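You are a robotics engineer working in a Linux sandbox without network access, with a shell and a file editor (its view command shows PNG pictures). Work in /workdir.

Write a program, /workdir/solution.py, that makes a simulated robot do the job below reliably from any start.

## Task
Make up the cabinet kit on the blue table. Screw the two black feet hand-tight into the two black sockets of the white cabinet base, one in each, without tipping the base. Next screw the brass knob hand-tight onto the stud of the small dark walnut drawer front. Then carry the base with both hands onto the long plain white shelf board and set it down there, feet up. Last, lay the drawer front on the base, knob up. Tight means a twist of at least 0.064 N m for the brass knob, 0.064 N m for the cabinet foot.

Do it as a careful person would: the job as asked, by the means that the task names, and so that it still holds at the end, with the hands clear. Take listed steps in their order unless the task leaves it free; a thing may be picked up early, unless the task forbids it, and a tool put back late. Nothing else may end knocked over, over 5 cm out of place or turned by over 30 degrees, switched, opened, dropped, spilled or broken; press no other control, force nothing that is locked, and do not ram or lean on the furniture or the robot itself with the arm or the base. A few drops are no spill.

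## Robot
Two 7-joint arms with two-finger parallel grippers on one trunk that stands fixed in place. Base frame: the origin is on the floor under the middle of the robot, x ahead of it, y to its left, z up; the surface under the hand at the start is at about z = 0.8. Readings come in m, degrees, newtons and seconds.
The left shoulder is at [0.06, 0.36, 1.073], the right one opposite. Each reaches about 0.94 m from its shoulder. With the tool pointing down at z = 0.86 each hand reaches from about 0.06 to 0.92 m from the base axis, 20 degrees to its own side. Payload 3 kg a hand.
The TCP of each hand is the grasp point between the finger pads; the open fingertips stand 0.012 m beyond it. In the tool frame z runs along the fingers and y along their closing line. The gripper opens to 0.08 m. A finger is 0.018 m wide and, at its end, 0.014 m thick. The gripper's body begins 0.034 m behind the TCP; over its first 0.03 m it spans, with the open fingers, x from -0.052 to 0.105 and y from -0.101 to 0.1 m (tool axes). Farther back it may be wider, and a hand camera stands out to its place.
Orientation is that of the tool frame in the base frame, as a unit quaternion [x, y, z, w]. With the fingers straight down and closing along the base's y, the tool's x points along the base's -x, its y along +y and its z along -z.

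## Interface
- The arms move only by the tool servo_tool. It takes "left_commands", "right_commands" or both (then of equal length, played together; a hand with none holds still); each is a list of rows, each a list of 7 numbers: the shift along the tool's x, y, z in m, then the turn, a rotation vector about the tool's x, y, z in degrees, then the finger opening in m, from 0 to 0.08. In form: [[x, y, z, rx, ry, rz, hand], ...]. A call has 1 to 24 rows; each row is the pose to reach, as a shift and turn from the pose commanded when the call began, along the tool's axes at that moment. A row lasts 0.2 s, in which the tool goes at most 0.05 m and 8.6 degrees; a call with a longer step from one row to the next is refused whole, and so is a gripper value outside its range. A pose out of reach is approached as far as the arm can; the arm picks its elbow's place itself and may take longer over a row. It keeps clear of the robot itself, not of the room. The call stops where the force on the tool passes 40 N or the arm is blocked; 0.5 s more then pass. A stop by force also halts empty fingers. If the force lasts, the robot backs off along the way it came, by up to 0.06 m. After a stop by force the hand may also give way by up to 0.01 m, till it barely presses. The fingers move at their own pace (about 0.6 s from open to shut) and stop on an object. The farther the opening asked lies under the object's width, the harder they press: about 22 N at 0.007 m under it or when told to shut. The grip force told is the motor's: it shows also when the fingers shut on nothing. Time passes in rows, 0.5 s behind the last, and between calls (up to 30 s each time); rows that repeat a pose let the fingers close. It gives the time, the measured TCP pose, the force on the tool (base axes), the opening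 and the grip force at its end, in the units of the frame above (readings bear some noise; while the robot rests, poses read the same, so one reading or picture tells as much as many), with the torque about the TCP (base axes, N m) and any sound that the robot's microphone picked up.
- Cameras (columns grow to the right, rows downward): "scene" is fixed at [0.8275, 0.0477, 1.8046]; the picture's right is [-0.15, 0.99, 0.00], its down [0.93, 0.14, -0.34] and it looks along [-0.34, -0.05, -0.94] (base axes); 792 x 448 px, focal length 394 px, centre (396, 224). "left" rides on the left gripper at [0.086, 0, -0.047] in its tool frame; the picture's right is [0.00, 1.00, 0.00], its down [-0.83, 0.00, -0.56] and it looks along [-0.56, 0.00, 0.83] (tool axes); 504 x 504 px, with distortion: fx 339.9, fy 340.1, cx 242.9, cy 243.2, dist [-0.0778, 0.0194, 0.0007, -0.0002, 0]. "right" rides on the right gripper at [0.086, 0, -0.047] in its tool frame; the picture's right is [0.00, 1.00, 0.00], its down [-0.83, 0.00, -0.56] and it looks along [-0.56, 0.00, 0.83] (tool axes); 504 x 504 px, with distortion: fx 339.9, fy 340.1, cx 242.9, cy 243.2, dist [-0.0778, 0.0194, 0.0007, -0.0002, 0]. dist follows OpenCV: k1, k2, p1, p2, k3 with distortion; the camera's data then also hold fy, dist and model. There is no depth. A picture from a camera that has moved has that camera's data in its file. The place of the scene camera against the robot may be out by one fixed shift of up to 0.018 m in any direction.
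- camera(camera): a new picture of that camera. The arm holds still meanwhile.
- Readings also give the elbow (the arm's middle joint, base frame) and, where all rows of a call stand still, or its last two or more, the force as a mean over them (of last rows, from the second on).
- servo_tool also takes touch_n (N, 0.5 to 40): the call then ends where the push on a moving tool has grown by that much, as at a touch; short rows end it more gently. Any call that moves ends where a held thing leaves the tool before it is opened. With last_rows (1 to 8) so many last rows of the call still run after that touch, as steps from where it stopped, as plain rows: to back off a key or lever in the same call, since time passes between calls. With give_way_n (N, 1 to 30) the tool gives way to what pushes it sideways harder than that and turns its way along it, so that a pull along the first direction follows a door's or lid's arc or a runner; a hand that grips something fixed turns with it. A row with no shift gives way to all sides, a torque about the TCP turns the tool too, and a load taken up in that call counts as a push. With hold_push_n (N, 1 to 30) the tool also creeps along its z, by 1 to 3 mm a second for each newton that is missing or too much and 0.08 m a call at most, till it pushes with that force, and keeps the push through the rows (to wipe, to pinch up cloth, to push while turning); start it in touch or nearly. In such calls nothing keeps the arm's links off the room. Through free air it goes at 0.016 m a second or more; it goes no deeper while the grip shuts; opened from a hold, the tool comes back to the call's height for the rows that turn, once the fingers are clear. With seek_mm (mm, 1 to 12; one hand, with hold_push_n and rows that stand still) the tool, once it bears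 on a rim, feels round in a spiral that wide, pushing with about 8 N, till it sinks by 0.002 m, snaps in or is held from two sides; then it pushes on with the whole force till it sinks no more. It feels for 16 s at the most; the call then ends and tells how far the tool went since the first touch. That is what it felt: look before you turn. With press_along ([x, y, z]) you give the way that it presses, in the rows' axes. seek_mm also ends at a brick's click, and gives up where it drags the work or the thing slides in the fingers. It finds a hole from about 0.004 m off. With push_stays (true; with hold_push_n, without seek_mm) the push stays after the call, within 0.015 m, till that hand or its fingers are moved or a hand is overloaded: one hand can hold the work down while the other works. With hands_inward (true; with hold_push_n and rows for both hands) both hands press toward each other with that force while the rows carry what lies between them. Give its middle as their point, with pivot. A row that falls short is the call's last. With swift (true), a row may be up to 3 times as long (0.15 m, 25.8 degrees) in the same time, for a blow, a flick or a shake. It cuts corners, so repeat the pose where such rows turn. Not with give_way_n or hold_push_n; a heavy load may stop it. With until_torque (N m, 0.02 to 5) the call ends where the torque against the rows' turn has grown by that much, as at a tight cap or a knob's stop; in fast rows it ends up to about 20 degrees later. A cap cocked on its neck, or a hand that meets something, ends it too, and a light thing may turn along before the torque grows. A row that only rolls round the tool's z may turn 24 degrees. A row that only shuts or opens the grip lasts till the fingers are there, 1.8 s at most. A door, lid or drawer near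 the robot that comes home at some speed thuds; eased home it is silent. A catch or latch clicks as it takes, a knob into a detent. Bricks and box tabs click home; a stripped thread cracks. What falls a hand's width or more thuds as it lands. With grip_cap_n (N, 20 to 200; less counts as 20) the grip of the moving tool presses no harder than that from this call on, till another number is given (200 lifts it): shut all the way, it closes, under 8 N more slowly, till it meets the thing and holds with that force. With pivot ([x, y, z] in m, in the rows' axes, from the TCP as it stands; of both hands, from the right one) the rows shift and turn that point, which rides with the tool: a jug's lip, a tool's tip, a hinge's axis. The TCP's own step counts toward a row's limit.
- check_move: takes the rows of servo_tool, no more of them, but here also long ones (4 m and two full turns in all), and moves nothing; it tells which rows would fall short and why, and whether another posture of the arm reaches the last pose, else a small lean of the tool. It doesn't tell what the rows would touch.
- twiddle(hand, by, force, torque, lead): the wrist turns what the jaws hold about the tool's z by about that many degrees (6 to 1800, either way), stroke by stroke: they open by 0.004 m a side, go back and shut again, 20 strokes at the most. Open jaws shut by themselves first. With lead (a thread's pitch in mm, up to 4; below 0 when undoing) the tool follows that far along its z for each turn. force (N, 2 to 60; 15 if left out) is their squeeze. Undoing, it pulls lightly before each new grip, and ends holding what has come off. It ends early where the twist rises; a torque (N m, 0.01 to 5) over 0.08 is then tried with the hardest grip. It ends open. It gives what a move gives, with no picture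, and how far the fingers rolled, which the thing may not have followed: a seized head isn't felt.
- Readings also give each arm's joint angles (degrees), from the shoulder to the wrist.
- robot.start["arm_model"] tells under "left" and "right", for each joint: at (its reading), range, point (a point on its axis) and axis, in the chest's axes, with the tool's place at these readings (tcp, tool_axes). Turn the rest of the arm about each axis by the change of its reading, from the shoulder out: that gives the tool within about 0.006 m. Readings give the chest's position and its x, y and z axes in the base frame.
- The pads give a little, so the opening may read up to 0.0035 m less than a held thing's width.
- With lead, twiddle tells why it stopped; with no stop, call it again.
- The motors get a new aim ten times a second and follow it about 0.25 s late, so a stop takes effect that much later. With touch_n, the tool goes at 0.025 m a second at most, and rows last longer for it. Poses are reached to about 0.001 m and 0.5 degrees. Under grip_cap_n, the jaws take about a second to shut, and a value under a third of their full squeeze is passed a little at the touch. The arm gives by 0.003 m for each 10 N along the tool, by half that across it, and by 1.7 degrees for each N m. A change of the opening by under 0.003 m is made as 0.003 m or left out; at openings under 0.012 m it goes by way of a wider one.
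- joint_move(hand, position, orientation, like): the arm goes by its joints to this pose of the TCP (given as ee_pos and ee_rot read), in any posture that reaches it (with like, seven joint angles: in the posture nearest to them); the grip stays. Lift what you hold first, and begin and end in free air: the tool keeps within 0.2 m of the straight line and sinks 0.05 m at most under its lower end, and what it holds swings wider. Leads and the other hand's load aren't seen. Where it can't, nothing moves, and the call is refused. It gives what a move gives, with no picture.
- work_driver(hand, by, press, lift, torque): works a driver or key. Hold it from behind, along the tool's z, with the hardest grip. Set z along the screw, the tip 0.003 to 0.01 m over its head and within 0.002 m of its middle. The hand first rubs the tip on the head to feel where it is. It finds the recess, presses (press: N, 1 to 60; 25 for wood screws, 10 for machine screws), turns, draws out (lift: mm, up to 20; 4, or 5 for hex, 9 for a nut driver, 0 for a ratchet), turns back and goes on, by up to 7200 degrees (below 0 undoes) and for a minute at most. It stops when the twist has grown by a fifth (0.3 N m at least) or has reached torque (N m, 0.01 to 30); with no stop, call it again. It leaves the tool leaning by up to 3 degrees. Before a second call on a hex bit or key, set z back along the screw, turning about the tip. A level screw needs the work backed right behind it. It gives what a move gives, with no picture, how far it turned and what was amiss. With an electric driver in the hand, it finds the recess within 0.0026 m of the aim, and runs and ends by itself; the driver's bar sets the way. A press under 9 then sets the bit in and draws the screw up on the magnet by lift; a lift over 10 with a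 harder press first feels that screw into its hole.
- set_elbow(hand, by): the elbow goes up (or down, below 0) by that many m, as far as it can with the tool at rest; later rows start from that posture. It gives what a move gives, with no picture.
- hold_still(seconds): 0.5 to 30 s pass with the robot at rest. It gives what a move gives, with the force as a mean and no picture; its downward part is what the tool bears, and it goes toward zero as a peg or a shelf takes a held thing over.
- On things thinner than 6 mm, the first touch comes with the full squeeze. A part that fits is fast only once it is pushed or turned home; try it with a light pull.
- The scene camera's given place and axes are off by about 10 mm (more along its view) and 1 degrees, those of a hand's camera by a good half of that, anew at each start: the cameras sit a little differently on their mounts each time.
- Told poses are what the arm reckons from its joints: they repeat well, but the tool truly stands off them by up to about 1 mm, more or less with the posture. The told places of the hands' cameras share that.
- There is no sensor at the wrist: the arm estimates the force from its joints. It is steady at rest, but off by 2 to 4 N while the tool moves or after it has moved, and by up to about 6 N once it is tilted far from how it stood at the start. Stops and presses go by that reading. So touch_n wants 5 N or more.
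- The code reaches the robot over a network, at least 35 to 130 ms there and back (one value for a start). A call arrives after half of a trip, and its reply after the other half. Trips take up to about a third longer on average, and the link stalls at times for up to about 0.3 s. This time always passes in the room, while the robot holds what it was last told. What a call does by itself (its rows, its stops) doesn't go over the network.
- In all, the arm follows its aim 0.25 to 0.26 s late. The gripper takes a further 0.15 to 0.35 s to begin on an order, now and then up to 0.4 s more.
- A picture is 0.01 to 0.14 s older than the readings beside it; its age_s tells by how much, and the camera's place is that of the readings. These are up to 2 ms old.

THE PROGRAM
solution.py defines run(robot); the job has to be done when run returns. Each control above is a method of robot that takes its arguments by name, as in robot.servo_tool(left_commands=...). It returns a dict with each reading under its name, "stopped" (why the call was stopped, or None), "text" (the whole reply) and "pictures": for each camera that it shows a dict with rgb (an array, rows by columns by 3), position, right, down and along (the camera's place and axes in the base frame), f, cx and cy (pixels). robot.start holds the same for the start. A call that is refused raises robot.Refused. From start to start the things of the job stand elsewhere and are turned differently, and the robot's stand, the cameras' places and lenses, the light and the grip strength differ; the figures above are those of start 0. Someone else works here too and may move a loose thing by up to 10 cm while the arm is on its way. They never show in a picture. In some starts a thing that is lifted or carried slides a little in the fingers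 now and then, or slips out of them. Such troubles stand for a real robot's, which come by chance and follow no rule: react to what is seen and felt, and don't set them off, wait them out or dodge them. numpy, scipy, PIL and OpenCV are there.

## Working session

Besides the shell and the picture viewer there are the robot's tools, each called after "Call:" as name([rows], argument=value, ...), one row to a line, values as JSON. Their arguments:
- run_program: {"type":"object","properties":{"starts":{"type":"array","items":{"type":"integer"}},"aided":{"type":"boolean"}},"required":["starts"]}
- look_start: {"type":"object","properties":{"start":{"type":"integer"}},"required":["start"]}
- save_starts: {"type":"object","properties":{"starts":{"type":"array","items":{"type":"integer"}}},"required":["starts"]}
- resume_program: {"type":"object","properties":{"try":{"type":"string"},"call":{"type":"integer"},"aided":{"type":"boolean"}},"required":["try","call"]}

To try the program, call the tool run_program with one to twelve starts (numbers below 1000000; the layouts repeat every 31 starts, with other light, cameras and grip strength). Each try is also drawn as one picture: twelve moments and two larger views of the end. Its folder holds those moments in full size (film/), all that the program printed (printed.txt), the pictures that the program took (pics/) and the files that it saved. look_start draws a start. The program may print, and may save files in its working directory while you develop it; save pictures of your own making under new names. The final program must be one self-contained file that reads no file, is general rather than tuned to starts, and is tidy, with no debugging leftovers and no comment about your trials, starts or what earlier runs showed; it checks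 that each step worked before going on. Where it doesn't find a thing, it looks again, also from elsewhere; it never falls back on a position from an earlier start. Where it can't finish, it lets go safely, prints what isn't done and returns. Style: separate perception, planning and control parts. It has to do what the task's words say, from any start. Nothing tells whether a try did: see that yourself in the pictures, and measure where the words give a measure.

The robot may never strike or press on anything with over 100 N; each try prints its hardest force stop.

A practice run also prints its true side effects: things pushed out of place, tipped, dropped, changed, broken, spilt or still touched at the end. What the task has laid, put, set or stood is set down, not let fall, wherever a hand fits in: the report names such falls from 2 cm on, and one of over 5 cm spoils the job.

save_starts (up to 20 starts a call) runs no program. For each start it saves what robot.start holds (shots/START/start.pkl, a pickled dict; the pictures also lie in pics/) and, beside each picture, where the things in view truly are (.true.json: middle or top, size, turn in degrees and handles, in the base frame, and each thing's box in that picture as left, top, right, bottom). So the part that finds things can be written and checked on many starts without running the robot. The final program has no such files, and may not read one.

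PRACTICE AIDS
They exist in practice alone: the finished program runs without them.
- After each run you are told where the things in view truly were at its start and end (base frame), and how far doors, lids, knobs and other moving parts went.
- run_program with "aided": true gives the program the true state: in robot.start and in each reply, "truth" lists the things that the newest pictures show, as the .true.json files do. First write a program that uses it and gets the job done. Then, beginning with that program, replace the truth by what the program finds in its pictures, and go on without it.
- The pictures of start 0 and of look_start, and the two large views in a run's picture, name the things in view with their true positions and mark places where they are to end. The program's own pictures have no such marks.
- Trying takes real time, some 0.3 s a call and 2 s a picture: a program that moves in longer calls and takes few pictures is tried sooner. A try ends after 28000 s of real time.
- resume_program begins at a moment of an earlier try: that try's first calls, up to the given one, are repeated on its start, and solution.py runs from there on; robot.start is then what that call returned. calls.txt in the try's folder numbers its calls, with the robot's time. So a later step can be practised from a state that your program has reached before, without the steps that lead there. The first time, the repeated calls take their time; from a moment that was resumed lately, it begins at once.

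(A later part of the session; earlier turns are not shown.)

View /workdir/runs/042_start9002/film.png

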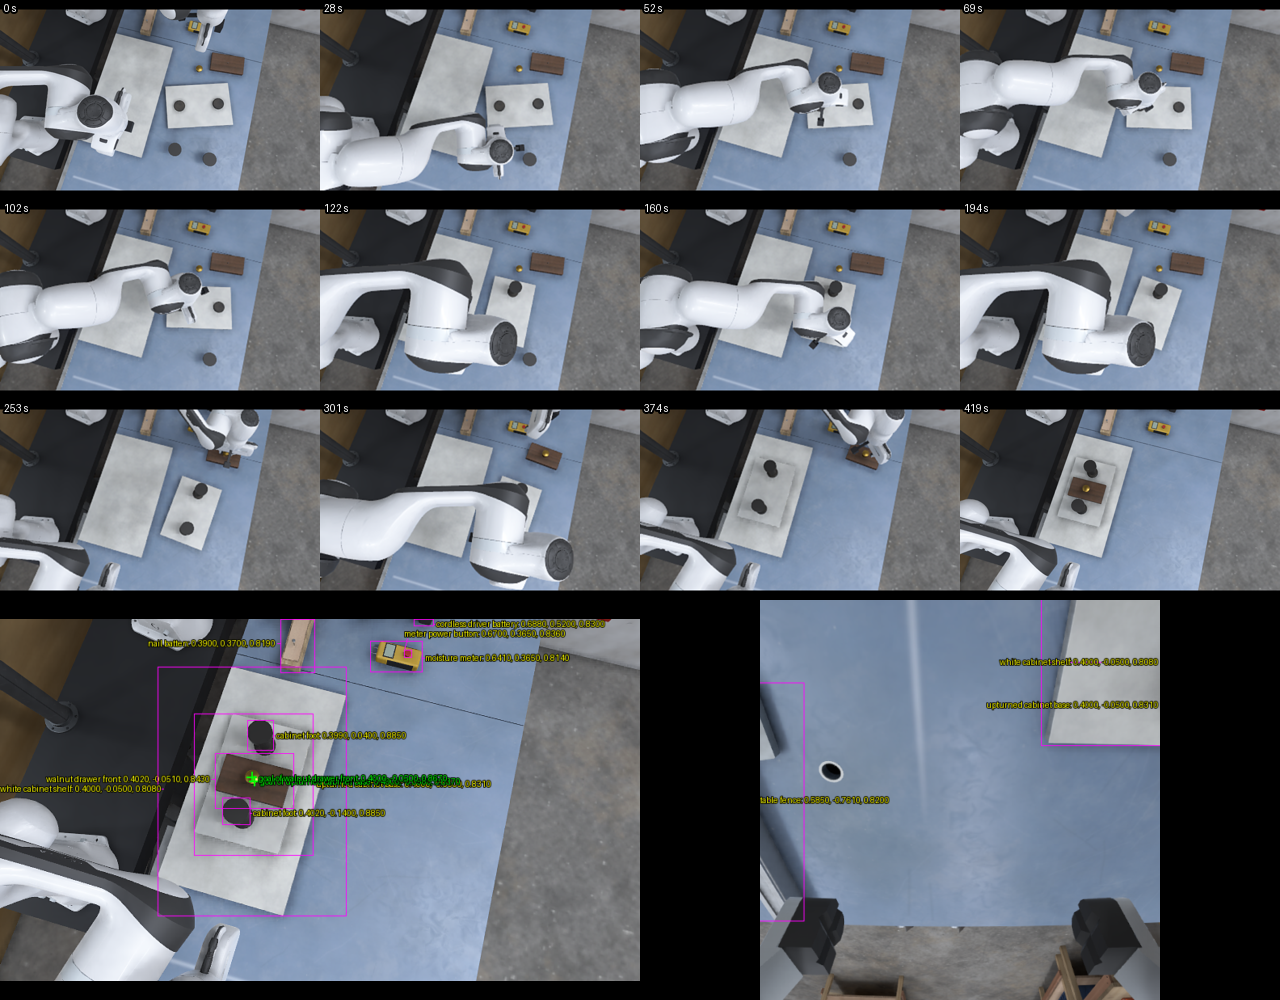

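```bash
cd /workdir && md5sum solution.py && ls dev src && grep -n "is tight" -B90 -A25 solution.py | sed -n 1,260p
```

```text
0f2cbb8a72196066b04114109b5626fa  solution.py
dev:
basedrop.py
build.sh
camlib.py
colors.py
dr.py
ed.py
exp1.py
exp2.py
exp3.py
exp4.py
exp5.py
good_021.py
kn.sh
knobdrop.py
lay.py
lg.py
lib0.py
log.py
m.png
m2.png
mont.py
names.py
off.py
p1.py
p10.py
p2.py
p3.py
p4.py
p5.py
p6.py
p7.py
p8.py
p9.py
rec.py
short.py
st.py
summ.py
t1.py
t10.py
t11.py
t12.py
t13.py
t14.py
t15.py
t16.py
t17.py
t18.py
t19.py
t2.py
t20.py
t20b.py
t21.py
t22.py
t23.py
t24.py
t25.py
t26.py
t27.py
t28.py
t29.py
t3.py
t30.py
t31.py
t32.py
t33.py
t34.py
t35.py
t4.py
t5.py
t6.py
t7.py
t8.py
t9.py
topple.py
tz.py
x1.py
x2.py
x3.py

src:
a_head.py
b_perception.py
c_planning.py
d_control.py
e_job.py
1642-        if load:
1643-            with suppress(Setback):
1644-                self.release()
1645-
1646-    # --- Screwing ------------------------------------------------------------
1647-
1648-    def fit_part(self, board):
1649-        """Screw one loose part home, or first put the board or the part within the hand's reach."""
1650-        scene, part = self.scene, board.part
1651-        seat, pose, on_seat = plan_pairing(scene, board)
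1652-        if pose.tilt < 1 and not on_seat and not is_workable(scene, board):
1653-            return self.arrange(board)
1654-        grasp = plan_grasp(scene, part, pose)
1655-        if grasp is None:
1656-            return self.stand_up(part, pose)
1657-        self.take(part.hand, part, part.shape, pose, grasp)
1658-        if not (on_seat and self.is_attached(board, seat)):
1659-            self.mate(board, seat)
1660-            self.wind(board, seat, THREAD_TURN - 70, 5)
1661-            self.wind(board, seat, 64, part.seat_push)
1662-        self.tighten(board, seat)
1663-        scene.fitted[board].append(seat)
1664-        return self.release()
1665-
1666-    def stand_up(self, part, pose):
1667-        hand, grasp, release = required(plan_standing_up(self.scene, part, pose), f"take the {part.name}")
1668-        self.take(hand, part, part.shape, pose, grasp)
1669-        self.set_down(release)
1670-
1671-    def sight_seat(self, board, seat, yaw):
1672-        """Hold the part upright beside its seat and measure both in one picture; returns the seat."""
1673-        arms, load, part = self.arms, self.load, board.part
1674-        beside = self.scene.seat(board, seat).p + part.stand_off * direction(yaw) + UP * HOVER
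1675-        self.lift()
1676-        self.bring(upright(load.held, beside, yaw))
1677-        for _ in range(4):
1678-            arms.move(load.hand, upright(load.held, beside, yaw), step=0.01)
1679-            assumed = load.held
1680-            view = self.measure_held()
1681-            if np.linalg.norm(load.held.p - assumed.p) < 0.003:
1682-                return find_seat(view.without([(part.shape, view.tool @ load.held)]), self.scene, board, seat)
1683-        raise Setback(f"the {part.name} keeps sliding in the fingers")
1684-
1685-    def mate(self, board, seat):
1686-        """Set the held part on its seat so that the thread takes it; it then stands a thread higher."""
1687-        arms, load, part = self.arms, self.load, board.part
1688-        yaw = middle_yaw(load.hand, self.scene.seat(board, seat).p) + ROLL_HIGH - 5
1689-        for offset in SEARCH:
1690-            target = self.sight_seat(board, seat, yaw) + turn(UP * yaw)[:, :2] @ offset / 1000
1691-            goal = upright(load.held, target, yaw)
1692-            arms.move(load.hand, goal.shifted(UP * HOVER), step=0.01)
1693-            height = arms.touch_down(load.hand, goal.p[2])
1694-            load.hanging = False
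1695-            if abs(height - part.travel) < 0.0012 or self.is_attached(board, seat):
1696-                load.held = goal.inverse() @ Pose(part.head_of(goal @ load.held) - UP * part.head)
1697-                return
1698-        raise Setback(f"the thread does not take the {part.name}")
1699-
1700-    def is_attached(self, board, seat):
1701-        """Whether the seat comes along when the part that stands on it is nudged sideways."""
1702-        load, pose = self.load, self.scene.poses[board]
1703-        nudge = 0.012 * direction(heading(SHOULDERS[load.hand] - pose.p))
1704-        tool = self.arms.tool(load.hand).shifted(nudge)
1705-        self.arms.move(load.hand, tool, step=0.003)
1706-        self.follow_board(board, [pose, pose.shifted(nudge)])
1707-        return apart(self.scene.seat(board, seat).p, tool.apply(load.held.p)) < 0.0045
1708-
1709-    def wind(self, board, seat, angle, push):
1710-        """Turn the held part clockwise, with a new grip whenever the wrist is at its end."""
1711-        arms, load = self.arms, self.load
1712-        while angle > 0:
1713-            tool = arms.tool(load.hand)
1714-            if roll_of(load.hand, tool) - ROLL_LOW < min(angle, 30):
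1715-                pose = level_pose(tool.apply(load.held.p), self.scene.seat(board, seat).p[2] + 0.001)
1716-                grasp = head_grasps(load.hand, load.part, pose)[0]
1717-                arms.grip(load.hand, load.part.opening)
1718-                arms.move(load.hand, tool.shifted(UP * 0.007), grasp.shifted(UP * 0.004), grasp)
1719-                self.close_fingers(grasp, pose)
1720-            stroke = min(angle, roll_of(load.hand, arms.tool(load.hand)) - ROLL_LOW)
1721-            arms.screw(load.hand, load.held, stroke, push)
1722-            angle -= stroke
1723-
1724-    def tighten(self, board, seat):
1725-        """Turn on in small steps till the twist takes the board along, or the arm feels it."""
1726-        self.follow_board(board, turned_with(self.scene, board, seat, -28, 21))
1727-        for angle in [7] * 8 + [14] * 40:
1728-            self.wind(board, seat, angle, board.part.seat_push)
1729-            turned = self.follow_board(board, turned_with(self.scene, board, seat, 0, angle))
1730-            twist = self.arms.twist(self.load.hand)
1731-            if turned > 2.5 or twist > 0.55:
1732:                print(f"The {board.part.name} is tight, at about {twist:.1f} N m.")
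1733-                return
1734-        if not self.is_attached(board, seat):
1735-            raise Setback(f"the {board.part.name} does not get tight")
1736-
1737-    def retighten(self, board, seat):
1738-        self.take_fitted(board, seat)
1739-        self.doubtful.remove((board, seat))
1740-        self.tighten(board, seat)
1741-        self.release()
1742-
1743-    # --- Moving the boards ---------------------------------------------------
1744-
1745-    def arrange(self, board):
1746-        """Slide a board over the table to where it can be worked on."""
1747-        scene, options = self.scene, []
1748-        cost, shift = plan_drag(scene, board)
1749-        press = plan_press(scene, board, shift)
1750-        if press and shift.any():
1751-            options.append((cost, partial(self.drag, board, *press, shift)))
1752-        for seat in scene.fitted[BASE] if board is BASE else []:
1753-            cost, poses = plan_swing(scene, seat)
1754-            options.append((cost, partial(self.swing, seat, poses)))
1755-        required(cheapest(options), f"slide the {board.name} within reach")()
1756-
1757-    def drag(self, board, hand, press, shift):
```

```bash
cd /workdir && wc -l runs/042_start9002/calls.txt && cut -c1-220 runs/042_start9002/calls.txt | awk 'NR>=150' | head -190
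```

```text
210 runs/042_start9002/calls.txt
150 299.0 s servo_tool
151 299.1 s camera
152 299.1 s camera
153 301.3 s servo_tool
154 301.3 s camera
155 301.4 s camera
156 305.6 s servo_tool
157 305.6 s camera
158 305.7 s camera
159 313.2 s servo_tool
160 316.2 s servo_tool
161 316.2 s camera
162 316.3 s camera
163 317.8 s servo_tool
164 322.6 s servo_tool
165 323.7 s servo_tool
166 325.9 s servo_tool
167 327.2 s servo_tool
168 328.6 s servo_tool
169 330.2 s servo_tool
170 331.5 s servo_tool
171 332.9 s servo_tool
172 334.3 s servo_tool
173 335.6 s servo_tool
174 337.0 s servo_tool
175 338.3 s servo_tool
176 339.7 s servo_tool
177 341.1 s servo_tool
178 342.5 s servo_tool
179 344.2 s servo_tool
180 347.9 s servo_tool
181 353.2 s servo_tool
182 355.0 s servo_tool
183 355.0 s camera
184 355.1 s camera
185 357.2 s servo_tool
186 357.3 s camera
187 357.4 s camera
188 361.5 s servo_tool
189 361.6 s camera
190 361.7 s camera
191 374.0 s servo_tool
192 374.0 s camera
193 377.1 s servo_tool
194 378.7 s servo_tool
195 384.1 s servo_tool
196 388.7 s servo_tool
197 393.1 s servo_tool
198 394.3 s servo_tool
199 395.4 s servo_tool
200 399.0 s servo_tool
201 401.1 s servo_tool
202 401.4 s camera
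203 401.5 s camera
204 403.6 s servo_tool
205 403.6 s camera
206 403.7 s camera
207 407.9 s servo_tool
208 408.0 s camera
209 408.0 s camera
210 418.8 s servo_tool
```

View /workdir/runs/042_start2017/film.png

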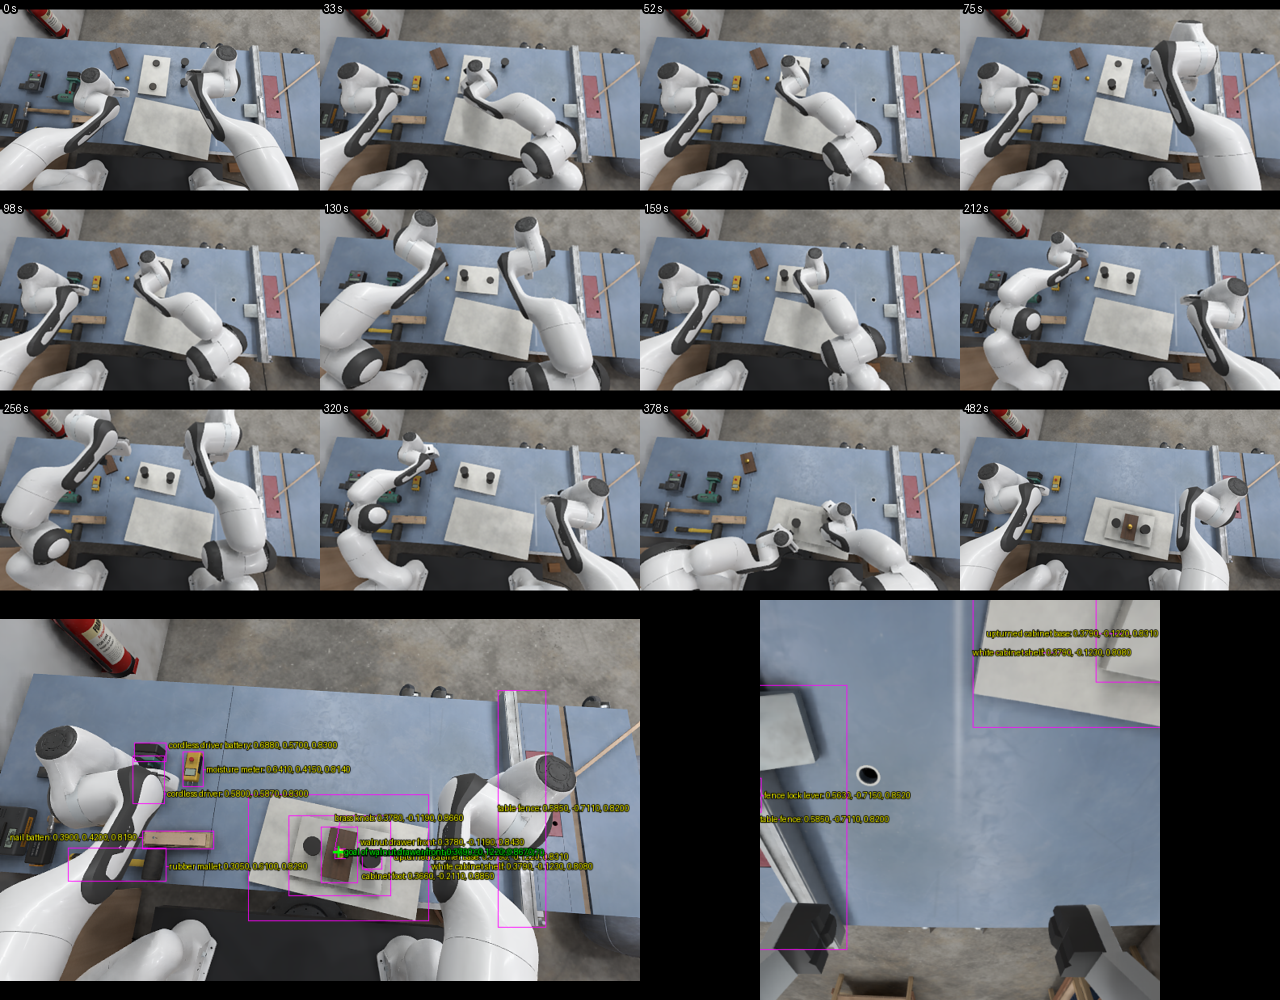

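View /workdir/runs/042_start5028/film.png

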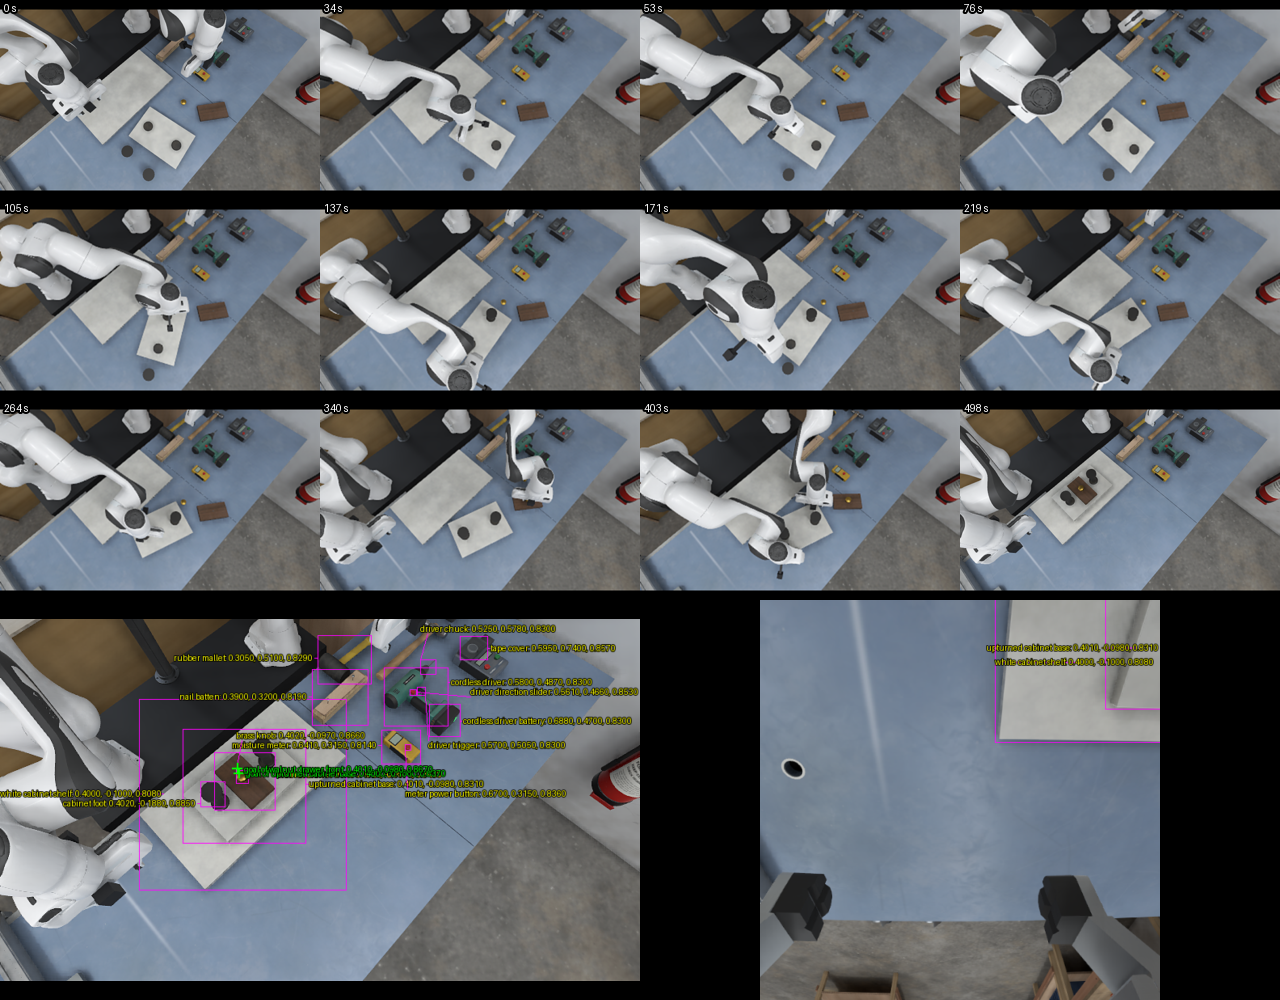

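```bash
cd /workdir && cat dev/log.py && echo ------- && cat dev/x3.py && echo ------- && cat dev/lg.py && echo ------ && for s in 2017 5028 11021 3010; do echo "== $s"; cat runs/042_start$s/printed.txt; done; echo; sed -n 95,150p runs/042_start9002/calls.txt | paste - - - -
```

```text
import pickle, time as _time
np.set_printoptions(precision=4, suppress=True, linewidth=200)
SHOTS, LOG, TRUTH, SEEN = [], [], {}, []
def L(*a): LOG.append(' '.join(str(x) for x in a))
def mm(v): return (np.asarray(v) * 1000).round(1)
def _note(r):
    if r.get('truth'):
        names = {t['name'] for t in r['truth']}
        for n in names:
            new = [t for t in r['truth'] if t['name'] == n]
            key = lambda t: (t.get('centre'), t.get('yaw'), t.get('tilt'))
            for t in new:
                if n.split()[-1] in ('base', 'front', 'foot', 'knob', 'shelf') and 'goal' not in n and key(t) not in SEEN:
                    L('      truth', n.split()[-1], *key(t)); SEEN.append(key(t))
            TRUTH[n] = new
def true(name): return [t for n, ts in TRUTH.items() if name in n and 'goal' not in n for t in ts]
def _look(self, hand):
    r = self.robot.camera(camera=hand); _note(r); N[0] += 1
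    picture = r["pictures"][hand]
    SHOTS.append({**{k: v for k, v in self.readings.items() if k.startswith(hand) or k == 'time'}, 'truth': r.get('truth', []),
                  'pictures': {hand: {**picture, 'rgb': cv2.imencode('.png', np.asarray(picture['rgb']))[1]}}})
    L(f'  [{N[0]}] shot', len(SHOTS) - 1, hand)
    return View(picture, self.cameras[hand], self.tool(hand), self.width(hand))
Arms.look = _look
N = [0]
_servo = Arms.servo
def servo(self, rows, **o):
    try: return _servo(self, rows, **o)
    finally:
        r = self.readings; _note(r); N[0] += 1
        L(f'  [{N[0]}] t', r['time'], len(list(rows.values())[0]), {k: v for k, v in o.items() if k in ('touch_n', 'hold_push_n')} or '', *[f"{h[0]} {r[h+'_ee_pos']} roll {roll_of(h, self.tool(h)):.0f}/{self.roll(h):.0f} lean {180-self.tool(h).tilt:.1f} F {r[h+'_ft_force']} Tz {self.twist(h)} w {self.width(h)}" for h in rows], f'span {self.span():.4f}' if o.get('hands_inward') else '', ('TOUCH' if 'as was asked' in (r['stopped'] or '') else (r['stopped'] or '')[:200]))
Arms.servo = servo
_fa = find_again
def find_again(views, name, shape, guesses, play=LEVEL):
    try: pose = _fa(views, name, shape, guesses, play)
    except Setback:
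        pose, score = max((fit(views, shape, guess, play) for guess in guesses), key=lambda found: found[1])
        L('    AGAIN FAILED', name, round(score, 2), mm(pose.p - guesses[0].p)); raise
    q, score = fit(views, shape, pose, play, FINE)
    ts = true(name if name != 'socket' else 'base')
    if name == 'knob' and shape is not KNOB.shape: ts = true('drawer')
    t = min(ts, key=lambda t: apart(t['centre'], pose.p)) if ts and play is not FREE else None
    L('    again', name.split()[-1], round(score, 2), 'dz', mm(q.p - guesses[0].p)[2], *(('err', mm(pose.p - t['centre'])[:2], round(wrap(pose.yaw - t['yaw'], 180), 1) if play is LEVEL else '') if t else ()))
    return pose
_fb = Job.follow_board
def follow_board(self, board, guesses):
    a = _fb(self, board, guesses); L('    turned', round(a, 1), 'Tz', self.arms.twist(self.load.hand)); return a
Job.follow_board = follow_board
_fh = find_held
def find_held(view, part, assumed):
    h = _fh(view, part, assumed); p = view.tool @ h
    ts = true(part.name); t = min(ts, key=lambda t: apart(t['centre'], p.p)) if ts else None
    L('    held', mm(h.p - assumed.p), 'tilt', round(p.tilt, 1), *(('err', mm(p.p - [*t['centre'][:2], t['foot_top_z'][0]]), t.get('tilt')) if t else ()))
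    return h
_fs = find_seat
def find_seat(view, scene, board, seat):
    p = _fs(view, scene, board, seat); ts = true(board.name)
    if ts:
        b = level_pose(ts[0]['centre'], 0.8, ts[0]['yaw']); q = min((b.apply(s) for s in board.seats), key=lambda q: apart(q, p))
        L('    seat err', mm(p - q), 'by board', mm(scene.seat(board, seat).p - q))
    else: L('    seat-board', mm(p - scene.seat(board, seat).p))
    return p
_td = Arms.touch_down
def touch_down(self, hand, z):
    h = _td(self, hand, z); L('    touch', mm(h)); return h
Arms.touch_down = touch_down
_rs = read_scene
def read_scene(views, scene):
    t = _time.process_time(); m = _rs(views, scene)
    L('  scene', [x.name for x in m], round(_time.process_time() - t, 1), 's', *[f"| {b.name} {p.p} {p.yaw:.1f} tilt {p.tilt:.1f}" for b, p in scene.poses.items()], *[f"| {k.name} {p.p} tilt {p.tilt:.0f} like {likeness(views, k, p):.2f}" for k, ps in scene.loose.items() for p in ps])
    return m
def _wrap(name):
    f = getattr(Job, name)
    def g(self, *a, **k):
        L(name, *[getattr(x, 'name', x) for x in a if isinstance(x, (Board, Part, str, int, float))])
        try: r = f(self, *a, **k)
        except Setback as e: L('SETBACK in', name, e); raise
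        if name == 'is_attached': L('    ->', r)
        if name == 'tighten' and true(a[0].name): L('    rel', [round((true(a[0].name)[0]['yaw'] - t['yaw']) % 360) for t in true(a[0].part.name)])
        return r
    setattr(Job, name, g)
for _n in 'survey take bring set_down release let_go fit_part stand_up mate is_attached wind tighten retighten arrange drag swing carry_base lay_front'.split(): _wrap(_n)
_run = run
def print(*a):
    import builtins
    L('PRINT', *a)
    if not str(a[0]).startswith('Next'): builtins.print(*[str(x)[:120] for x in a])
def run(robot):
    try: _run(robot)
    finally:
        pickle.dump(SHOTS, open('shots.pkl', 'wb')); open('log.txt', 'w').write('\n'.join(LOG) + '\n')
-------


def run(robot):
    arms = Arms(robot); arms.opening['left'] = 0.0; h = 'left'
    t0 = arms.tool(h); out = []
    def front(): return [t for t in arms.readings.get('truth', []) if 'front' in t['name']][0]
    off = t0.p - [*front()['centre'][:2], 0]
    for y in [0.312, 0.316, 0.320, 0.314, 0.310, 0.308, 0.306, 0.304, 0.303, 0.302, 0.301, 0.3, 0.297, 0.294, 0.29, 0.285]:
        n = 0
        for k in range(9):
            try:
                if k == 0: arms.grip(h, 0.055)
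                elif k == 1: arms.follow({h: [Pose(off + [*front()['centre'][:2], 0], t0.R)]}, 0.003)
                elif k == 2: arms.grip(h, 0)
                elif k == 3: arms.follow({h: [Pose(off + [0.795, y, 0], t0.R)]}, 0.002)
                else: arms.servo({h: [[0.0007 * np.sin(a), 0.0007 * (np.cos(a) - 1), 0, 0, 0, 2 * np.sin(a)] for a in np.linspace(0, 4 * np.pi, 25)[1:]]}, hold_push_n=5)
            except Setback as e: n += 1; out.append('<' + str(e)[30:60] + '>')
        fr = front()
        out.append(f"{y:.3f}:{n}({fr['centre'][1]},{fr['yaw']:.0f})")
    print(*out)
-------
"""compact log: lg.py RUN [from_call to_call] [-v]"""
import sys,re,glob
a=[x for x in sys.argv[1:] if x!='-v']; v='-v' in sys.argv
lo,hi=(int(a[1]),int(a[2])) if len(a)>2 else (0,10**6); n=0; insurvey=False; out=[]
for l in open(glob.glob(f'/workdir/runs/{a[0]}/log.txt')[0]):
    l=l.rstrip(); m=re.match(r'  \[(\d+)\]',l)
    if m: n=int(m[1])
    if not l.startswith(' '): insurvey=l.startswith('survey')
    if not lo<=n<=hi: continue
    if 'truth' in l and not v or l.startswith(('SETBACK','wind')) and not v: continue
    if m and (insurvey or not v): continue
    l=re.sub(r' +',' ',l).replace('[ ','[').replace(', ',' ').replace("'hold_push_n':",'P').replace("'touch_n':",'T').replace(' tilt 0.0','').replace(' 0.8 ]',']')
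    if l.startswith(('survey','release','bring')) and not v: continue
    out.append(('\n' if v or l.startswith(('PRINT',' scene','SETB')) else ' ;')+(f'<{n}>' if l.startswith(('PRINT','SETB')) else '')+l.strip())
print(''.join(out))
------
== 2017
Next: screw in a foot of the base.
The foot is tight, at about 0.5 N m.
Next: screw in a foot of the base.
The foot is tight, at about 0.3 N m.
Next: screw in a foot of the base.
The foot is tight, at about 0.3 N m.
Next: screw in a knob of the drawer front.
Next: screw in a knob of the drawer front.
Next: screw in a knob of the drawer front.
The knob is tight, at about 0.3 N m.
Next: carry the base onto the shelf.
Next: lay the drawer front on the base.
Setback: stopped in row 14 (left hand): the held thing left the tool; the commanded pose is now the measured one
Next: lay the drawer front on the base.
The job is done.
== 5028
Next: screw in a foot of the base.
The foot is tight, at about 0.4 N m.
Next: screw in a foot of the base.
The foot is tight, at about 0.2 N m.
Next: screw in a foot of the base.
Setback: stopped in row 7 (right hand): the held thing left the tool; the commanded pose is now the measured one
Next: screw in a foot of the base.
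The foot is tight, at about 0.6 N m.
Next: screw in a foot of the base.
The foot is tight, at about 0.3 N m.
Next: screw in a knob of the drawer front.
Next: screw in a knob of the drawer front.
The knob is tight, at about 0.3 N m.
Next: carry the base onto the shelf.
Next: lay the drawer front on the base.
The job is done.
== 11021
Next: screw in a foot of the base.
The foot is tight, at about 0.7 N m.
Next: screw in a foot of the base.
The foot is tight, at about 0.6 N m.
Next: screw in a foot of the base.
The foot is tight, at about 0.4 N m.
Next: screw in a knob of the drawer front.
The knob is tight, at about 0.1 N m.
Next: carry the base onto the shelf.
Next: lay the drawer front on the base.
The job is done.
== 3010
Next: screw in a foot of the base.
The foot is tight, at about 0.7 N m.
Next: screw in a foot of the base.
The foot is tight, at about 0.1 N m.
Next: screw in a foot of the base.
The foot is tight, at about 0.4 N m.
Next: screw in a knob of the drawer front.
The knob is tight, at about 0.5 N m.
Next: carry the base onto the shelf.
Next: lay the drawer front on the base.
The job is done.

95 191.1 s servo_tool	96 194.5 s servo_tool	97 194.5 s camera	98 194.6 s camera
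99 196.8 s servo_tool	100 196.8 s camera	101 196.9 s camera	102 201.1 s servo_tool
103 201.1 s camera	104 201.2 s camera	105 211.2 s servo_tool	106 211.3 s camera
107 213.9 s servo_tool	108 215.9 s servo_tool	109 217.1 s servo_tool	110 218.8 s servo_tool
111 222.4 s servo_tool	112 222.5 s camera	113 222.6 s camera	114 224.8 s servo_tool
115 224.9 s camera	116 224.9 s camera	117 229.1 s servo_tool	118 229.2 s camera
119 229.3 s camera	120 240.0 s servo_tool	121 241.3 s servo_tool	122 241.4 s camera
123 244.4 s servo_tool	124 246.1 s servo_tool	125 247.1 s servo_tool	126 247.2 s camera
127 250.7 s servo_tool	128 251.5 s servo_tool	129 251.5 s camera	130 252.8 s servo_tool
131 255.2 s servo_tool	132 259.8 s servo_tool	133 264.4 s servo_tool	134 265.5 s servo_tool
135 270.9 s servo_tool	136 274.8 s servo_tool	137 276.5 s servo_tool	138 279.6 s servo_tool
139 282.8 s servo_tool	140 285.2 s servo_tool	141 285.2 s camera	142 286.5 s servo_tool
143 286.5 s camera	144 287.7 s servo_tool	145 287.8 s camera	146 289.8 s servo_tool
147 291.0 s servo_tool	148 291.7 s servo_tool	149 297.1 s servo_tool	150 299.0 s servo_tool
```

```bash
cd /workdir && cat src/d_control.py
```

```text
# =============================================================================
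# Control
# =============================================================================

class Arms:
    """The robot's controls, spoken to in poses of the base frame."""

    ROWS, ROW_SHIFT, ROW_TURN = 24, 0.042, 7.4
    SAFE_Z = 0.97       # a tool at this height passes over everything on the table
    HANDS_APART = 0.33  # hands that keep so far apart sideways may move at once
    TOUCH, GUARD, DRAG_PUSH = 6, 10, 10

    def __init__(self, robot):
        self.robot = robot
        self.readings = dict(robot.start)
        self.opening = {hand: OPEN for hand in HANDS}
        self.cameras = {hand: Camera() for hand in HANDS}

    # --- Readings ------------------------------------------------------------

    def tool(self, hand):
        rotation = Rotation.from_quat(self.readings[f"{hand}_ee_rot"]).as_matrix()
        return Pose(np.array(self.readings[f"{hand}_ee_pos"]), rotation)

    def width(self, hand):
        return self.readings[f"{hand}_gripper_width"]

    def twist(self, hand):
        return self.readings[f"{hand}_wrist_torque"][2]

    def roll(self, hand):
        """How far the last joint stands anticlockwise from the middle of its range."""
        middle = np.mean(self.robot.start["arm_model"][hand]["range"][6])
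        return SIDE[hand] * (self.readings[f"{hand}_joint angles"][6] - middle)

    def span(self):
        return np.linalg.norm(self.tool("left").p - self.tool("right").p)

    def is_shut(self, hand):
        return self.width(hand) < 0.01

    def holds(self, hand, part):
        return self.opening[hand] == 0 and abs(self.width(hand) - part.width + 0.002) < 0.005

    def look(self, hand):
        picture = self.robot.camera(camera=hand)["pictures"][hand]
        return View(picture, self.cameras[hand], self.tool(hand), self.width(hand))

    # --- Moves through free air ----------------------------------------------

    def servo(self, rows, **options):
        """Play rows of (shift, turn) in each hand's axes; returns whether a touch ended them."""
        commands = {f"{hand}_commands": [[*map(float, row), self.opening[hand]] for row in own]
                    for hand, own in rows.items()}
        try:
            self.readings.update(self.robot.servo_tool(**commands, **options))
        except self.robot.Refused as refusal:
            raise Setback(f"a move was refused: {refusal}") from refusal
        stopped = self.readings["stopped"]
        if stopped and ("touch_n" not in options or "left the tool" in stopped):
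            raise Setback(stopped)
        return bool(stopped)

    def grip(self, hand, opening):
        self.opening[hand] = float(opening)
        self.servo({hand: np.zeros((1, 6))})

    def path(self, hand, goals, step):
        """Poses a row apart, in straight lines through the goals and within the wrist's range."""
        roll = self.roll(hand)
        states = [state_of(hand, self.tool(hand), roll)]
        for goal in goals:
            roll = states[-1][3] - middle_yaw(hand, states[-1][:3])
            states += [*states_between(states[-1], state_of(hand, goal, np.clip(roll, -25, 25)),
                                       step, self.ROW_TURN)]
        return [pose_of(state) for state in states[1:]]

    def follow(self, goals, step, **options):
        """Take each hand through its goals; returns whether a touch ended that."""
        paths = {hand: self.path(hand, own, step) for hand, own in goals.items()}
        length = max(map(len, paths.values()))
        paths = {hand: path + path[-1:] * (length - len(path)) for hand, path in paths.items()}
        for first in range(0, length, self.ROWS):
            rows = {hand: [difference(self.tool(hand).inverse() @ pose, ORIGIN)
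                           for pose in path[first:first + self.ROWS]] for hand, path in paths.items()}
            if self.servo(rows, **options):
                return True
        return False

    def is_at(self, hand, goal):
        miss = difference(self.tool(hand), goal)
        return np.linalg.norm(miss[:3]) < 0.004 and np.linalg.norm(miss[3:]) < 2.5

    def move_all(self, goals, step=ROW_SHIFT, **options):
        """Like follow, but the hands have to arrive; a near miss is made up for once."""
        for _ in range(2):
            if self.follow(goals, step, **options):
                raise Setback("a hand met something on its way")
            if all(self.is_at(hand, own[-1]) for hand, own in goals.items()):
                return
            if any(apart(self.tool(hand).p, own[-1].p) > 0.03 for hand, own in goals.items()):
                break
            goals = {hand: own[-1:] for hand, own in goals.items()}
        raise Setback("a hand fell short of its goal")

    def move(self, hand, *goals, step=ROW_SHIFT):
        self.move_all({hand: goals}, step)

    def travel(self, goals):
        """Take both empty hands to their goals by way of the free air above the table.

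        Where their ways come close, the hand that makes room goes first.
        """
        routes, offsets = {}, {}
        for hand, goal in goals.items():
            ends = [pose.at(max(pose.p[2], self.SAFE_Z)) for pose in (self.tool(hand), goal)]
            routes[hand] = [*ends, goal]
            offsets[hand] = [SIDE[hand] * pose.p[1] for pose in ends]
        if sum(map(min, offsets.values())) > self.HANDS_APART:
            self.move_all(routes)
        else:
            for hand in sorted(routes, key=lambda hand: offsets[hand][0] - offsets[hand][1]):
                self.move(hand, *routes[hand])

    # --- Moves in touch ------------------------------------------------------

    def approach(self, goals):
        """Go slowly to goals that lie close to things, and stop at any touch."""
        self.move_all({hand: [goal] for hand, goal in goals.items()}, 0.005, touch_n=self.GUARD)

    def touch_down(self, hand, z):
        """Sink till something is met, which should be at tool height z; returns how much higher."""
        if not self.follow({hand: [self.tool(hand).at(z - 0.008)]}, 0.002, touch_n=self.TOUCH):
            raise Setback(f"the {hand} hand met nothing under it")
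        return self.tool(hand).p[2] - z

    def screw(self, hand, held, angle, push):
        """Turn a held part clockwise about its own axis, pressing along it."""
        calls = int(angle / (self.ROWS * self.ROW_TURN)) + 1
        count = max(int(angle / calls / self.ROW_TURN) + 1, 3)
        rows = [difference(ORIGIN.turned(-held.axis * step, held.p), ORIGIN)
                for step in np.linspace(0, angle / calls, count + 1)[1:]]
        for _ in range(calls):
            self.servo({hand: rows}, hold_push_n=push, press_along=(-held.axis).tolist())

    def drag(self, hand, shift):
        """Press down on what the fingertips touch and slide it over the table."""
        press = dict(hold_push_n=self.DRAG_PUSH, press_along=(-UP @ self.tool(hand).R).tolist())
        self.servo({hand: np.zeros((3, 6))}, **press)
        self.follow({hand: [self.tool(hand).shifted(shift)]}, 0.008, **press)

    def bear(self, before, after, count, squeeze):
        """Press the hands toward each other while they go as one from some poses to others."""
        places = {hand: self.tool(hand).p for hand in HANDS}
        middle = np.mean(list(places.values()), axis=0)
        shift = np.mean([tool.p for tool in after.values()], axis=0) - middle
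        shares, rows = np.linspace(0, 1, count + 1)[1:, None], {}
        for hand, tool in before.items():
            spin = difference(after[hand], tool)[3:]
            shift[2] = after[hand].p[2] - Pose(places[hand]).turned(spin, middle).p[2]
            rows[hand] = shares * np.hstack([shift @ tool.R, spin @ tool.R])
        pivot = (middle - places["right"]) @ before["right"].R
        self.servo(rows, hold_push_n=squeeze, hands_inward=True, pivot=pivot.tolist())
```

```bash
cd /workdir && cat src/e_job.py
```

```text
# =============================================================================
# The job
# =============================================================================

MAX_ROUNDS = 30
MISREADINGS = (ArithmeticError, LookupError, ValueError, cv2.error)     # from pictures that make no sense
HOVER = 0.013           # of a part over its seat, while both are looked at
CARRYING_SQUEEZE = 24
LANDING_SQUEEZE = 11    # lets the fingers slide on the base once the shelf bears it
SEARCH = [(0, 0), (2, 0), (-2, 0), (0, 2), (0, -2), (2, 2), (-2, -2), (2, -2), (-2, 2), (4, 0), (-4, 0)]


@dataclass
class Load:
    """What a hand holds by a part's head: the part itself, or the board that it is screwed to."""
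    hand: str
    part: Part
    shape: list
    home: Pose          # where the scene has it
    grasp: Pose         # where the tool took it
    held: Pose = None   # in the tool frame
    hanging: bool = False


def required(plan, purpose):
    if plan is None:
        raise Setback(f"there is no way to {purpose}")
    return plan


class Job:
    def __init__(self, robot):
        self.arms, self.scene = Arms(robot), Scene()
        self.load = None
        self.doubtful = []      # the (board, seat) pairs whose part may have worked loose

    def steps_left(self):
        """What is still to do, in the task's order, as (words, action) pairs."""
        scene, steps = self.scene, []
        for board in (BASE, FRONT):
            words = f"a {board.part.name} of the {board.name}"
            steps += [(f"screw in {words}", partial(self.fit_part, board))] * len(scene.free_seats(board))
            steps += [(f"tighten {words}", partial(self.retighten, *doubt))
                      for doubt in self.doubtful if doubt[0] is board and scene.poses[board].tilt < 1]
        if not scene.lies_on(BASE, SHELF):
            steps.append(("carry the base onto the shelf", self.carry_base))
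        if not scene.lies_on(FRONT, BASE):
            steps.append(("lay the drawer front on the base", self.lay_front))
        return steps

    # --- Looking -------------------------------------------------------------

    def survey(self, thorough):
        """Find the whole kit with both hand cameras; look from more sides if a thing is missing."""
        arms, views = self.arms, []
        for tour in [SURVEY + SECOND_SURVEY] if thorough else [SURVEY, SECOND_SURVEY]:
            for station in tour:
                arms.opening = {hand: OPEN if arms.cameras[hand].placed else PADS_IN_VIEW for hand in HANDS}
                arms.travel(station)
                views += [arms.look(hand) for hand in HANDS]
            missing = read_scene(views, self.scene)
            if not missing:
                return
        raise Setback("not found: " + ", ".join(thing.name for thing in missing))

    def follow_board(self, board, guesses):
        """Measure anew the board whose part is in the hand; returns its clockwise turn."""
        load, before = self.load, self.scene.poses[board]
        view = self.arms.look(load.hand)
        view = view.without([(load.shape, view.tool @ load.held)])
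        self.scene.poses[board] = find_again([view], board.name, self.scene.shape(board), guesses)
        return wrap(before.yaw - self.scene.poses[board].yaw)

    # --- Handling with one hand ----------------------------------------------

    def take(self, hand, part, shape, pose, grasp):
        """Grip a thing by a part's head, after a close look at it."""
        arms = self.arms
        arms.opening[hand] = part.opening
        arms.travel({**PARKED, hand: grasp.shifted(-APPROACH * grasp.axis)})
        play = UPRIGHT if shape is part.shape and pose.on_end else LEVEL
        seen = find_again([arms.look(hand)], part.name, shape, [pose], play)
        grasp = seen @ pose.inverse() @ grasp
        arms.approach({hand: grasp})
        self.load = Load(hand, part, shape, pose, grasp)
        self.close_fingers(grasp, seen)

    def take_fitted(self, board, seat):
        part, pose = board.part, self.scene.seat(board, seat)
        self.take(part.hand, part, part.shape, pose, head_grasps(part.hand, part, pose)[0])

    def close_fingers(self, grasp, pose):
        arms, load = self.arms, self.load
        arms.grip(load.hand, 0)
        if not arms.holds(load.hand, load.part):
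            raise Setback(f"the fingers missed the {load.part.name}")
        load.held = Pose(arms.tool(load.hand).p, grasp.R).inverse() @ pose

    def lift(self):
        """Lift a loose part just clear, and see that it has come along."""
        arms, load = self.arms, self.load
        load.hanging = True
        arms.move(load.hand, arms.tool(load.hand).shifted(UP * CARRY_GAP), step=0.006)
        self.measure_held()

    def measure_held(self):
        """Look how the part sits in the fingers; returns the view."""
        load = self.load
        view = self.arms.look(load.hand)
        held = find_held(view, load.part, load.held)
        if held.tilt < 160:
            raise Setback(f"the {load.part.name} is askew in the fingers")
        load.held = held
        return view

    def bring(self, goal, facing=0.0):
        """Carry the load low over the table till the tool is over the goal."""
        load = self.load
        route = plan_route(self.scene.relief(load.home), load.hand, self.arms.tool(load.hand), goal,
                           load_of(load.shape, load.held, load.part.width), facing)
        load.hanging = True
        self.arms.move(load.hand, *route, step=0.02)

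    def set_down(self, goal, facing=0.0):
        self.bring(goal, facing)
        if self.arms.touch_down(self.load.hand, goal.p[2]) > 0.011:
            raise Setback("something is in the way of setting it down")
        self.release()

    def release(self):
        load, self.load = self.load, None
        if not self.arms.is_shut(load.hand):
            self.arms.grip(load.hand, load.part.opening)
        tool = self.arms.tool(load.hand)
        self.arms.move(load.hand, tool.shifted(-APPROACH * tool.axis), step=0.02)

    def let_go(self):
        """Put what still hangs in a hand back where it was, and open the hand."""
        load = self.load
        if load and load.hanging and not self.arms.is_shut(load.hand):
            with suppress(Setback):
                self.bring(load.grasp)
            with suppress(Setback):
                self.arms.touch_down(load.hand, load.grasp.p[2])
        if load:
            with suppress(Setback):
                self.release()

    # --- Screwing ------------------------------------------------------------

    def fit_part(self, board):
        """Screw one loose part home, or first put the board or the part within the hand's reach."""
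        scene, part = self.scene, board.part
        seat, pose, on_seat = plan_pairing(scene, board)
        if pose.tilt < 1 and not on_seat and not is_workable(scene, board):
            return self.arrange(board)
        grasp = plan_grasp(scene, part, pose)
        if grasp is None:
            return self.stand_up(part, pose)
        self.take(part.hand, part, part.shape, pose, grasp)
        if not (on_seat and self.is_attached(board, seat)):
            self.mate(board, seat)
            self.wind(board, seat, THREAD_TURN - 70, 5)
            self.wind(board, seat, 64, part.seat_push)
        self.tighten(board, seat)
        scene.fitted[board].append(seat)
        return self.release()

    def stand_up(self, part, pose):
        hand, grasp, release = required(plan_standing_up(self.scene, part, pose), f"take the {part.name}")
        self.take(hand, part, part.shape, pose, grasp)
        self.set_down(release)

    def sight_seat(self, board, seat, yaw):
        """Hold the part upright beside its seat and measure both in one picture; returns the seat."""
        arms, load, part = self.arms, self.load, board.part
        beside = self.scene.seat(board, seat).p + part.stand_off * direction(yaw) + UP * HOVER
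        self.lift()
        self.bring(upright(load.held, beside, yaw))
        for _ in range(4):
            arms.move(load.hand, upright(load.held, beside, yaw), step=0.01)
            assumed = load.held
            view = self.measure_held()
            if np.linalg.norm(load.held.p - assumed.p) < 0.003:
                return find_seat(view.without([(part.shape, view.tool @ load.held)]), self.scene, board, seat)
        raise Setback(f"the {part.name} keeps sliding in the fingers")

    def mate(self, board, seat):
        """Set the held part on its seat so that the thread takes it; it then stands a thread higher."""
        arms, load, part = self.arms, self.load, board.part
        yaw = middle_yaw(load.hand, self.scene.seat(board, seat).p) + ROLL_HIGH - 5
        for offset in SEARCH:
            target = self.sight_seat(board, seat, yaw) + turn(UP * yaw)[:, :2] @ offset / 1000
            goal = upright(load.held, target, yaw)
            arms.move(load.hand, goal.shifted(UP * HOVER), step=0.01)
            height = arms.touch_down(load.hand, goal.p[2])
            load.hanging = False
            if abs(height - part.travel) < 0.0012 or self.is_attached(board, seat):
                load.held = goal.inverse() @ Pose(part.head_of(goal @ load.held) - UP * part.head)
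                return
        raise Setback(f"the thread does not take the {part.name}")

    def is_attached(self, board, seat):
        """Whether the seat comes along when the part that stands on it is nudged sideways."""
        load, pose = self.load, self.scene.poses[board]
        nudge = 0.012 * direction(heading(SHOULDERS[load.hand] - pose.p))
        tool = self.arms.tool(load.hand).shifted(nudge)
        self.arms.move(load.hand, tool, step=0.003)
        self.follow_board(board, [pose, pose.shifted(nudge)])
        return apart(self.scene.seat(board, seat).p, tool.apply(load.held.p)) < 0.0045

    def wind(self, board, seat, angle, push):
        """Turn the held part clockwise, with a new grip whenever the wrist is at its end."""
        arms, load = self.arms, self.load
        while angle > 0:
            tool = arms.tool(load.hand)
            if roll_of(load.hand, tool) - ROLL_LOW < min(angle, 30):
                pose = level_pose(tool.apply(load.held.p), self.scene.seat(board, seat).p[2] + 0.001)
                grasp = head_grasps(load.hand, load.part, pose)[0]
                arms.grip(load.hand, load.part.opening)
                arms.move(load.hand, tool.shifted(UP * 0.007), grasp.shifted(UP * 0.004), grasp)
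                self.close_fingers(grasp, pose)
            stroke = min(angle, roll_of(load.hand, arms.tool(load.hand)) - ROLL_LOW)
            arms.screw(load.hand, load.held, stroke, push)
            angle -= stroke

    def tighten(self, board, seat):
        """Turn on in small steps till the twist takes the board along, or the arm feels it."""
        self.follow_board(board, turned_with(self.scene, board, seat, -28, 21))
        for angle in [7] * 8 + [14] * 40:
            self.wind(board, seat, angle, board.part.seat_push)
            turned = self.follow_board(board, turned_with(self.scene, board, seat, 0, angle))
            twist = self.arms.twist(self.load.hand)
            if turned > 2.5 or twist > 0.55:
                print(f"The {board.part.name} is tight, at about {twist:.1f} N m.")
                return
        if not self.is_attached(board, seat):
            raise Setback(f"the {board.part.name} does not get tight")

    def retighten(self, board, seat):
        self.take_fitted(board, seat)
        self.doubtful.remove((board, seat))
        self.tighten(board, seat)
        self.release()

    # --- Moving the boards ---------------------------------------------------

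    def arrange(self, board):
        """Slide a board over the table to where it can be worked on."""
        scene, options = self.scene, []
        cost, shift = plan_drag(scene, board)
        press = plan_press(scene, board, shift)
        if press and shift.any():
            options.append((cost, partial(self.drag, board, *press, shift)))
        for seat in scene.fitted[BASE] if board is BASE else []:
            cost, poses = plan_swing(scene, seat)
            options.append((cost, partial(self.swing, seat, poses)))
        required(cheapest(options), f"slide the {board.name} within reach")()

    def drag(self, board, hand, press, shift):
        arms = self.arms
        arms.opening[hand] = 0.0
        arms.travel({**PARKED, hand: press.shifted(UP * APPROACH)})
        find_again([arms.look(hand)], board.name, self.scene.shape(board), [self.scene.poses[board]])
        arms.approach({hand: press.shifted(UP * 0.01)})
        if arms.touch_down(hand, press.p[2]) > 0.005:
            raise Setback(f"something lies on the {board.name}")
        arms.drag(hand, shift)

    def swing(self, seat, poses):
        self.take_fitted(BASE, seat)
        hold = self.scene.poses[BASE].inverse() @ self.load.grasp
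        self.doubtful.append((BASE, seat))
        self.arms.follow({FOOT.hand: [pose @ hold for pose in poses]}, 0.01)
        self.scene.poses[BASE] = poses[-1]
        self.tighten(BASE, seat)
        self.doubtful.remove((BASE, seat))
        self.release()

    def carry_base(self):
        """Clamp two opposite corners of the base between the hands and carry it onto the shelf."""
        arms, scene = self.arms, self.scene
        if not is_workable(scene, BASE):
            return self.arrange(BASE)
        diagonal, place = plan_carry(scene)
        arms.opening = {hand: OPEN for hand in HANDS}
        arms.travel(corner_grips(scene.poses[BASE].shifted(UP * 0.115), diagonal))
        views = [arms.look(hand) for hand in HANDS]
        base = scene.poses[BASE] = find_again(views, BASE.name, scene.shape(BASE), [scene.poses[BASE]])
        arms.approach(corner_grips(base.shifted(UP * 0.1), diagonal))
        arms.approach(corner_grips(base, diagonal))
        grips = [corner_grips(pose, diagonal, 0) for pose in plan_flight(scene, place)]
        arms.follow({hand: [tool] for hand, tool in corner_grips(base, diagonal, 0.003).items()}, 0.003)
        try:
            for before, after in zip(grips[:1] + grips, grips):
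                squeeze = LANDING_SQUEEZE if after is grips[-1] else CARRYING_SQUEEZE
                arms.bear(before, after, 8 if before is after else 4, squeeze)
                if abs(arms.span() - CORNER_SPAN) > 0.009:
                    self.doubtful = [(BASE, seat) for seat in scene.fitted[BASE]]
                    raise Setback("the base is not between the hands")
        finally:
            self.spread_hands()

    def spread_hands(self):
        way = (CORNER_SPAN - self.arms.span()) / 2 + 0.02
        tools = {hand: self.arms.tool(hand) for hand in HANDS}
        self.arms.follow({hand: [tool.shifted(way * tool.R[:, 0])] for hand, tool in tools.items()}, 0.004)

    def lay_front(self):
        scene = self.scene
        hand, grasp, release = required(plan_laying(scene), "take the drawer front to the base")
        self.take(hand, KNOB, scene.shape(FRONT), scene.poses[FRONT], grasp)
        self.set_down(release, facing=scene.poses[BASE].yaw + 90)


def run(robot):
    """Look at the table, do the next step that is due, and so on till none is left."""
    job, setbacks_in_a_row = Job(robot), 0
    for _ in range(MAX_ROUNDS):
        try:
            job.survey(thorough=setbacks_in_a_row > 1)
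            if not job.steps_left():
                break
            words, action = job.steps_left()[0]
            print(f"Next: {words}.")
            action()
            setbacks_in_a_row = 0
        except (Setback, *MISREADINGS) as setback:
            print(f"Setback: {setback}")
            setbacks_in_a_row += 1
            job.let_go()
    with suppress(Setback):
        job.arms.travel(PARKED)
    left = [words for words, _ in job.steps_left()]
    print("Not done: " + "; ".join(left) + "." if left else "The job is done.")
```

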